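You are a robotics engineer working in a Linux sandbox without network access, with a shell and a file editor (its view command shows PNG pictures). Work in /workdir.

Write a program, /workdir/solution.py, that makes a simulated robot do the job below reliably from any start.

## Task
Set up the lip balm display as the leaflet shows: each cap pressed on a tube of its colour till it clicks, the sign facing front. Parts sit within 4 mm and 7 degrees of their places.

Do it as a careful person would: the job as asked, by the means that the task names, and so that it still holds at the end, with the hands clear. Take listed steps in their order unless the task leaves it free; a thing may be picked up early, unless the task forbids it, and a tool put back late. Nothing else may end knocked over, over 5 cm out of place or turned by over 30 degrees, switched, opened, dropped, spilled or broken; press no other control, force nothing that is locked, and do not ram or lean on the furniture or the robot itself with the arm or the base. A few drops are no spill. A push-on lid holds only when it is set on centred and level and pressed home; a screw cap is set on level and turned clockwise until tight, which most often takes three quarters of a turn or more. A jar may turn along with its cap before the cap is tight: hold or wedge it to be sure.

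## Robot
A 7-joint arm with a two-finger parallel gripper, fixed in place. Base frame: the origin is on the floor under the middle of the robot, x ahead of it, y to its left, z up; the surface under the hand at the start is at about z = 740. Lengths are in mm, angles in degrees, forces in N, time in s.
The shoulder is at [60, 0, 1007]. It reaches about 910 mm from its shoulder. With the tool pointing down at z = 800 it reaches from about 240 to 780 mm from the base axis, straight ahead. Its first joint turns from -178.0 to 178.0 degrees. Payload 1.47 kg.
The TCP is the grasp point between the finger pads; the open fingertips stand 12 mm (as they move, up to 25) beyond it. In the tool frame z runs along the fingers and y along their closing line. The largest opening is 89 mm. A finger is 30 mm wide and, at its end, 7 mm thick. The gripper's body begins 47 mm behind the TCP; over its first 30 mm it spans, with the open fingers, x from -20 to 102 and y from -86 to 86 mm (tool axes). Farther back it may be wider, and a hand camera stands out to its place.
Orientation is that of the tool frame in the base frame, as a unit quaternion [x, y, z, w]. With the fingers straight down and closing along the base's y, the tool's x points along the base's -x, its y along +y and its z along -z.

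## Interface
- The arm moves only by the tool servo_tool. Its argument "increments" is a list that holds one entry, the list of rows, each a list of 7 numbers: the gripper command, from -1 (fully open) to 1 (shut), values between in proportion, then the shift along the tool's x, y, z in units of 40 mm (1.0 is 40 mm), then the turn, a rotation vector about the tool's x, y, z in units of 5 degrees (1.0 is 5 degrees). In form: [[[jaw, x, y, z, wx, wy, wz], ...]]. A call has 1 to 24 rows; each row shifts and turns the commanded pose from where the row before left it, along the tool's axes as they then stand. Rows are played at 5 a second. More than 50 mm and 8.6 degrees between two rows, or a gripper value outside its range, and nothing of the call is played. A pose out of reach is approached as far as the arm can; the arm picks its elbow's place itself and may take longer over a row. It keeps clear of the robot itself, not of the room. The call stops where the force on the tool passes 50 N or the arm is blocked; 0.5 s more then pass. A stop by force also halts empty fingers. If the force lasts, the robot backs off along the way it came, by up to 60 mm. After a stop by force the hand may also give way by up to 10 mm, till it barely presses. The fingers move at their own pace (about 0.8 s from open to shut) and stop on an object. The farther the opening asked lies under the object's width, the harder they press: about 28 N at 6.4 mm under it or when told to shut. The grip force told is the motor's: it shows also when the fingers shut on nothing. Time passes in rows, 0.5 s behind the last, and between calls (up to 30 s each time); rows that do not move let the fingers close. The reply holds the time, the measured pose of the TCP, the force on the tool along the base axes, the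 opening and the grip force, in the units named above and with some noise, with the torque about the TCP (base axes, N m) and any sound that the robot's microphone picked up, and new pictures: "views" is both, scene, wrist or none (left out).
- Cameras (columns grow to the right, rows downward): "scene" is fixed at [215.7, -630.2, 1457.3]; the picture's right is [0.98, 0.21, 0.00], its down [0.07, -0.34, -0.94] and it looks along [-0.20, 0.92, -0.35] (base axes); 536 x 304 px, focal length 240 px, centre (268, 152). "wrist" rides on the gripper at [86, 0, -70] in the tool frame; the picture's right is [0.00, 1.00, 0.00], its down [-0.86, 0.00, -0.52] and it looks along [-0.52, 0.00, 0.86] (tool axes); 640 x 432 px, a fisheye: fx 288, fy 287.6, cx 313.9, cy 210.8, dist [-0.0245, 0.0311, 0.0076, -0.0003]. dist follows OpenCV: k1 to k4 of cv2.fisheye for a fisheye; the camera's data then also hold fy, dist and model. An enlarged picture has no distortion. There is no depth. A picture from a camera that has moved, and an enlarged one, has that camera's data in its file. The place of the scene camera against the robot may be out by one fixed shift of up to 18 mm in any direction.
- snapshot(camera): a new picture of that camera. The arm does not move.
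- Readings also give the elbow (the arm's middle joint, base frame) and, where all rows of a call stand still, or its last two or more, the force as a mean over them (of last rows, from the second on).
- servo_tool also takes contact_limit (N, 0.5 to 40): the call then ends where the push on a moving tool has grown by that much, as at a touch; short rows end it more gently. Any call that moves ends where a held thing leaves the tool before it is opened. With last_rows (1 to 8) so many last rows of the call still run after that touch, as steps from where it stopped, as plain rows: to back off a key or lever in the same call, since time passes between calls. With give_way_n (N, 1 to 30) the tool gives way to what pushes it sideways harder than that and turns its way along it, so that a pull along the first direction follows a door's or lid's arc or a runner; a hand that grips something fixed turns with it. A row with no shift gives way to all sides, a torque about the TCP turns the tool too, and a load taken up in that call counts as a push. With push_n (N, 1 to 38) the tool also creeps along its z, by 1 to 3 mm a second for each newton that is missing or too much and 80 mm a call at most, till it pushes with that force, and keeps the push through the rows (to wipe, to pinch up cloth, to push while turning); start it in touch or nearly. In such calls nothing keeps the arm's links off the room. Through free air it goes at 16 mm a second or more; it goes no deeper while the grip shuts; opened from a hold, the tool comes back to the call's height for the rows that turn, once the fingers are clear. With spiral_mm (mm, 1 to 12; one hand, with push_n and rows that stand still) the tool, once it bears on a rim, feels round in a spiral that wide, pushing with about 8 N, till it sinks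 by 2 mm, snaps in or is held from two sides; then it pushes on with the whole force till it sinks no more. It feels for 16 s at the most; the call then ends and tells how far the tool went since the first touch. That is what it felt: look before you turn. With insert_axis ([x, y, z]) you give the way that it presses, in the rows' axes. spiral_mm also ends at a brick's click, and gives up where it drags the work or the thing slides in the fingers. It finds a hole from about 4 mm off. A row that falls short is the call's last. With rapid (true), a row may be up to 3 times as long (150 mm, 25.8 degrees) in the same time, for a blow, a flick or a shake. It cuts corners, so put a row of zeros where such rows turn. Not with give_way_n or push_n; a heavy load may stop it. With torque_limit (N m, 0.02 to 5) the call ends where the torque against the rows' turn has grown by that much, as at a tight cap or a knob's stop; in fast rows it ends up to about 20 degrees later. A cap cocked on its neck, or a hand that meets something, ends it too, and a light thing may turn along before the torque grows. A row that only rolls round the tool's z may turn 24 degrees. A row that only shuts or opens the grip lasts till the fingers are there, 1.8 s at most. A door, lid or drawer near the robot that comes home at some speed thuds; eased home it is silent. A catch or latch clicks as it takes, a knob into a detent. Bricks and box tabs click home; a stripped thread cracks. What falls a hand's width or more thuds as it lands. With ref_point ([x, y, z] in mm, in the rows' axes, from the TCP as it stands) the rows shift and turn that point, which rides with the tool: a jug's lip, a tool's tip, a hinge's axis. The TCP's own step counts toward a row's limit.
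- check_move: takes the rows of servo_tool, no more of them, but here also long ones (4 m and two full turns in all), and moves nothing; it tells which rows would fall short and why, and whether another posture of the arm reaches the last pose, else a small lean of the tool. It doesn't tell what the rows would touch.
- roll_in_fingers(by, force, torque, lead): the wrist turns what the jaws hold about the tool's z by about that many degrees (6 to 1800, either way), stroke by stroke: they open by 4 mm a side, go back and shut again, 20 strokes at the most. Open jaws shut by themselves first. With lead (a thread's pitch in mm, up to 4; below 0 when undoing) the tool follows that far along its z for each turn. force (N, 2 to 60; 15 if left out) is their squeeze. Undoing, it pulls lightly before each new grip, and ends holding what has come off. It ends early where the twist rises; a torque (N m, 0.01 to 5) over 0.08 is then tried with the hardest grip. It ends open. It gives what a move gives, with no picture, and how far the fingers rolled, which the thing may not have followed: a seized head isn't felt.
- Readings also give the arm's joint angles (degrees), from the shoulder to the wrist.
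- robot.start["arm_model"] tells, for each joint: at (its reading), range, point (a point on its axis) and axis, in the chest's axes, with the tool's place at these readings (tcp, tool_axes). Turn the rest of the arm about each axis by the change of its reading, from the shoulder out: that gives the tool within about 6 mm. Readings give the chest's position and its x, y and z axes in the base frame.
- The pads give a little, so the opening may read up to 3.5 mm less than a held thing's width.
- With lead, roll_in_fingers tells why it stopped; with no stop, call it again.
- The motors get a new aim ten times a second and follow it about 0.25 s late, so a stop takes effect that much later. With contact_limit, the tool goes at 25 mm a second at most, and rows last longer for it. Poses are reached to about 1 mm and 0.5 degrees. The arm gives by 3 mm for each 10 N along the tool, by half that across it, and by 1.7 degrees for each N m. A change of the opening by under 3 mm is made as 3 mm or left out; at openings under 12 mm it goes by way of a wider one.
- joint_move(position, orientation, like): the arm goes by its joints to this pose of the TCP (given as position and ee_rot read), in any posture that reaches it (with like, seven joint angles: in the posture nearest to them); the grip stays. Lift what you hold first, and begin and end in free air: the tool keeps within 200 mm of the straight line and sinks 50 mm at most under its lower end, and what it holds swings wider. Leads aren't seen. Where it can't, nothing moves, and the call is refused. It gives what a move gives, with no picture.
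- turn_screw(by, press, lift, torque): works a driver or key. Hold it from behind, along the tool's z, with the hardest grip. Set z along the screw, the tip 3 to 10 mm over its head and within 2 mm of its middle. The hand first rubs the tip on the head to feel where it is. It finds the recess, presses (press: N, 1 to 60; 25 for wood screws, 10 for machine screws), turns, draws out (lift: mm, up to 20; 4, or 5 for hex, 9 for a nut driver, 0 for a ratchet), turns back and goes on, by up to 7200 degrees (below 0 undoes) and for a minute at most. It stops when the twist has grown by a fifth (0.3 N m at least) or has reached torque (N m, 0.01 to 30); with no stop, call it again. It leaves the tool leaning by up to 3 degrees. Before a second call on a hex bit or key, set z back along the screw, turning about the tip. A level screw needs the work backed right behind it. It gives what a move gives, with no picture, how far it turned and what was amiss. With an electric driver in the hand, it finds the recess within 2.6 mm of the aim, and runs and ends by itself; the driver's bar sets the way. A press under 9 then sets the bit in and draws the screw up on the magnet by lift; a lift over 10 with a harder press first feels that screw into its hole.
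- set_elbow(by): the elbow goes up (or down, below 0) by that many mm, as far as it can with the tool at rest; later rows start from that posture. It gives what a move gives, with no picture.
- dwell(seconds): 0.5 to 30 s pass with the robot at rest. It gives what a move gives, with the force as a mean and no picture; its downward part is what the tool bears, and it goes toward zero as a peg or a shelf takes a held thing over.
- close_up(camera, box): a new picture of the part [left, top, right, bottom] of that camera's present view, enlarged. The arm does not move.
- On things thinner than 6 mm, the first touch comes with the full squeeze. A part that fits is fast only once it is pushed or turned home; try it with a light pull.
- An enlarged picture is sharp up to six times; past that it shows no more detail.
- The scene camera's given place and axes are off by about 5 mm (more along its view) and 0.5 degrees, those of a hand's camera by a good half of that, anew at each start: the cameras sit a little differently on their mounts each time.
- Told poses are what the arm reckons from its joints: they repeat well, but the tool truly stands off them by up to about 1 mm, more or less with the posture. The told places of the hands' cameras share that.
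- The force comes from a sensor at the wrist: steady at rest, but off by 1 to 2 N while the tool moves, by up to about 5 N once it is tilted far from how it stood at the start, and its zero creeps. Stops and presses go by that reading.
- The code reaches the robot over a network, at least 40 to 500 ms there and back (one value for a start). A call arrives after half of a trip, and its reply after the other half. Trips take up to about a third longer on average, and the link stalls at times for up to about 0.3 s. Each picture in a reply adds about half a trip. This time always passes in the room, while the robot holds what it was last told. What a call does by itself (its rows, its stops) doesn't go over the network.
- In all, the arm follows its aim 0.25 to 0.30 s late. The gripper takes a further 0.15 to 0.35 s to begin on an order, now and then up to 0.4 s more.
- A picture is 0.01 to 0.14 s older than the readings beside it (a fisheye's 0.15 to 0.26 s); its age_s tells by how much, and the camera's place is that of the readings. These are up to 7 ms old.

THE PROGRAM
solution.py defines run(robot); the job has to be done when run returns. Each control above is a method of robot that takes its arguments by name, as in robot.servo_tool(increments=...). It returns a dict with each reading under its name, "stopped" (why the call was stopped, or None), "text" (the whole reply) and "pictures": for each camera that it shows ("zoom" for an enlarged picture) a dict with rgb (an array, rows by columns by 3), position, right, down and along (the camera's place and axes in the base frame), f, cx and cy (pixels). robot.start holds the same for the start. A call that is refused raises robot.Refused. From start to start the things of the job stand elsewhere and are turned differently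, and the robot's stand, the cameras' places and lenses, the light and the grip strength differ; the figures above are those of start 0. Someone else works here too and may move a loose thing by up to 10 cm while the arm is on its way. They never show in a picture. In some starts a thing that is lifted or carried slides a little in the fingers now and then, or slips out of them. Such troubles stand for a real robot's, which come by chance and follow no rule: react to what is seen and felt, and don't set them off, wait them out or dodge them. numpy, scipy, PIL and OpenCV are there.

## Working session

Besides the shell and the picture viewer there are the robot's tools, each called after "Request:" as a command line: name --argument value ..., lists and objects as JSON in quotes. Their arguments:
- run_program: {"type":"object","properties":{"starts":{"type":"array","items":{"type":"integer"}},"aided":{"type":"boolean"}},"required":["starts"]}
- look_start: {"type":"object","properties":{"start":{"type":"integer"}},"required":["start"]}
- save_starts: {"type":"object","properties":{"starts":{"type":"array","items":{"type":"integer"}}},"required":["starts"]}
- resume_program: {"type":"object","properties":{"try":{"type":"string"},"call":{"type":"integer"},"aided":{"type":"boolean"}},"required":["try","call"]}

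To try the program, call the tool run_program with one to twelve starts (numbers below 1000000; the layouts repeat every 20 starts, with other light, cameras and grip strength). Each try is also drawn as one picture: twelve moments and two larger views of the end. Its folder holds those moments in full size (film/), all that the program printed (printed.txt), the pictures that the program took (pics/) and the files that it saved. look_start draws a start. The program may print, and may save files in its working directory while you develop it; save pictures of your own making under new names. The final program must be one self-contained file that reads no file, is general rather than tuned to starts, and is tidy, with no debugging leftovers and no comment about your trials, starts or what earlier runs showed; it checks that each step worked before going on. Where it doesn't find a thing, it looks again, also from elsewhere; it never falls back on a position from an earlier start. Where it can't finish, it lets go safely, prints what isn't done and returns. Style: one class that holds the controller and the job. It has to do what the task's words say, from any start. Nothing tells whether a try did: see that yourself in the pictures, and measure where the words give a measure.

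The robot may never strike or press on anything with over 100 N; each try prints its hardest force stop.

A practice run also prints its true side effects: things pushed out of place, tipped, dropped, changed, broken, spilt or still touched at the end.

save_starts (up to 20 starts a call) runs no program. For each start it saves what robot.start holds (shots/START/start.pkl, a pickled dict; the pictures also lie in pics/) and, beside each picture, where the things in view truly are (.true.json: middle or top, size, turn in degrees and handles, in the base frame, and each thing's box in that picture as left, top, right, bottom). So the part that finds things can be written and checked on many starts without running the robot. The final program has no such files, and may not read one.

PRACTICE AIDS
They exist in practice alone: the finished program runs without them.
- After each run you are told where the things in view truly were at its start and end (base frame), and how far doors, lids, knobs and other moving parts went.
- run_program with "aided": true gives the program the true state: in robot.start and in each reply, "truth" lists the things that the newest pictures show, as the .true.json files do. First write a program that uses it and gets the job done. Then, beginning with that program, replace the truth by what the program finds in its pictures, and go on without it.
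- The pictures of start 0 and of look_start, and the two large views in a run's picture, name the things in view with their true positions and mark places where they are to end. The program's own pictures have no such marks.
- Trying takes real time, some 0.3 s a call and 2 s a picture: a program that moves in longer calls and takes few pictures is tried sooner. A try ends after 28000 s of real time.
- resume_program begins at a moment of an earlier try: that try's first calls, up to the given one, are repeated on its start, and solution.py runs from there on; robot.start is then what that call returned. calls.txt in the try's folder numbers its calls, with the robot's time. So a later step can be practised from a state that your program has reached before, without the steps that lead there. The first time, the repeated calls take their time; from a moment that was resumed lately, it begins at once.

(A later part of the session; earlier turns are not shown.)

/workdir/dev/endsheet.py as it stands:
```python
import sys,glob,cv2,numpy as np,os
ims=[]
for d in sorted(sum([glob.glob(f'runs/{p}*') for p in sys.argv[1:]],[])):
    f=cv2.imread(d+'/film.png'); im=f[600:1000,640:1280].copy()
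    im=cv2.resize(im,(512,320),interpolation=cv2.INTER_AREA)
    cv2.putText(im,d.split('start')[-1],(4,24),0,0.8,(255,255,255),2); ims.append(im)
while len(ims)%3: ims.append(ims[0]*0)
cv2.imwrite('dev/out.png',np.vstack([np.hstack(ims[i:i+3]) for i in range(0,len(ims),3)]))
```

```bash
cd /workdir && cmp solution.py /tmp/final_v12.py && echo same && python -m py_compile solution.py && echo compiles && wc -l solution.py && python dev/endsheet.py 087 && ls -la dev/out.png
```

```text
same
compiles
1930 solution.py
-rw-r--r-- 1 agent agent 2264170 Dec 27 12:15 dev/out.png
```

View /workdir/dev/out.png

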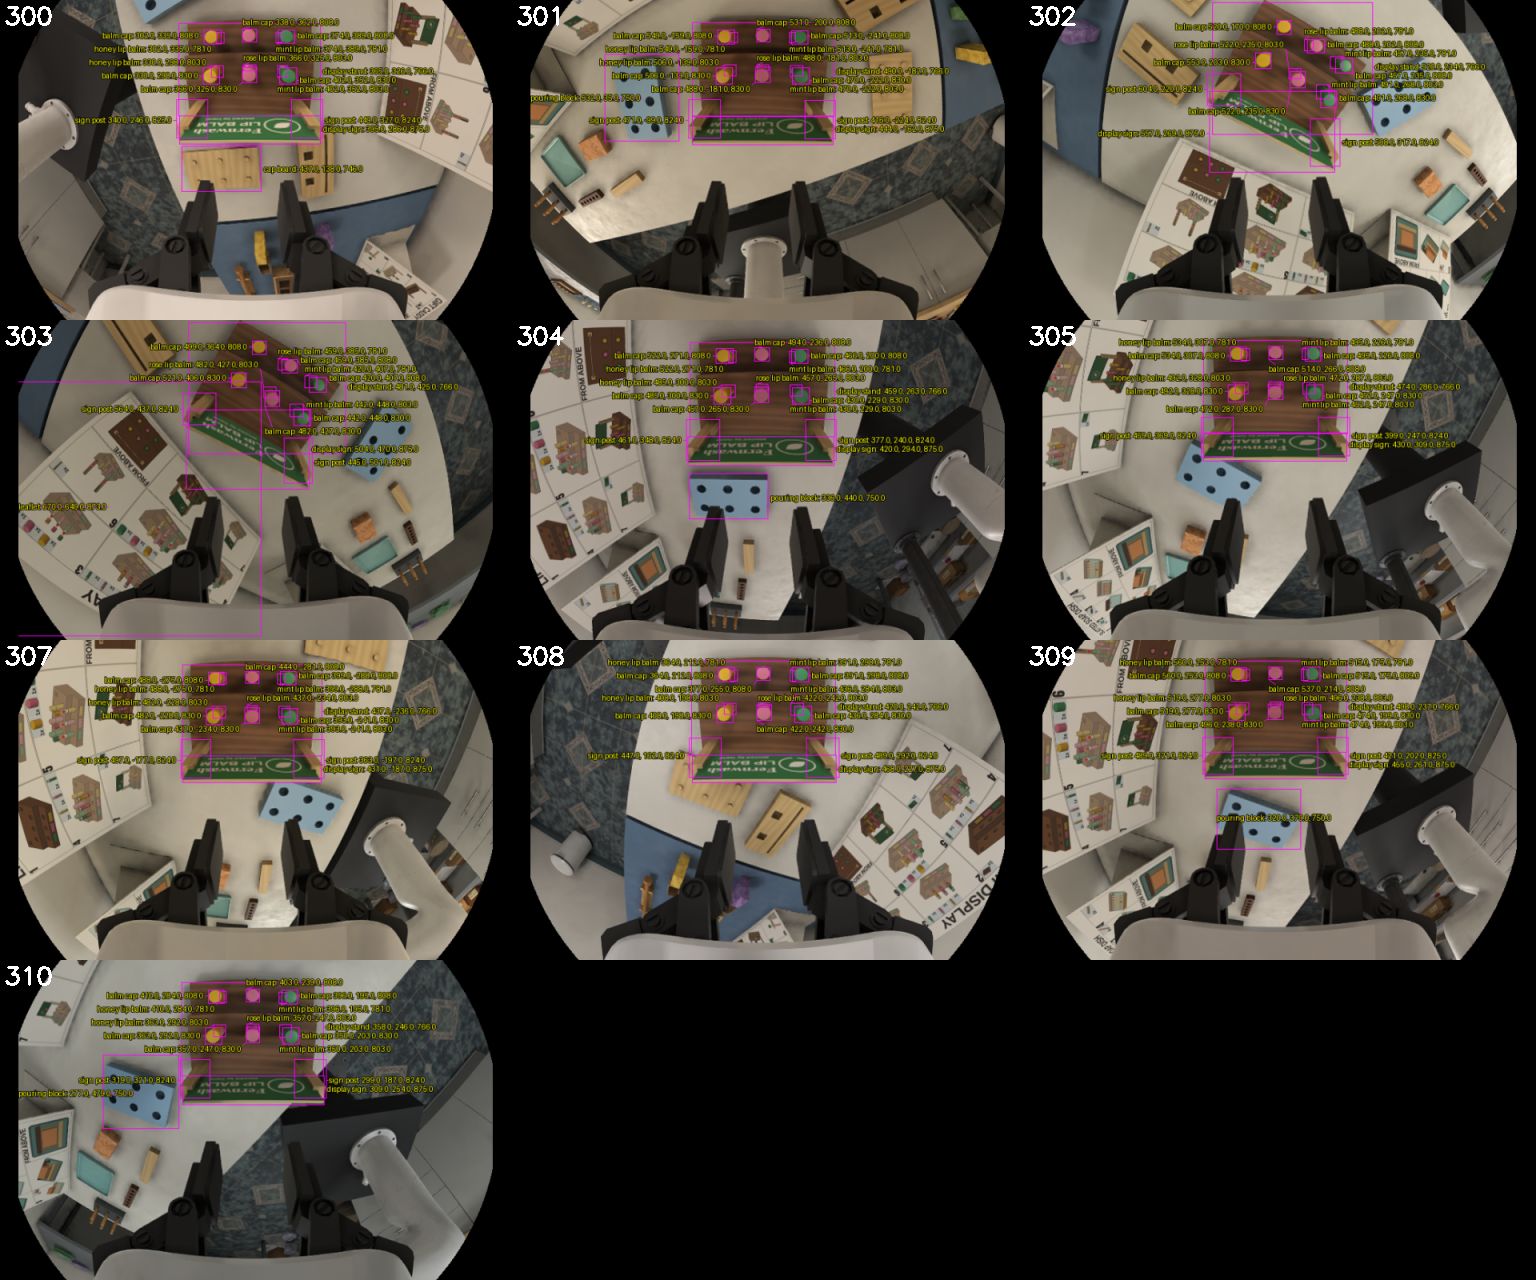

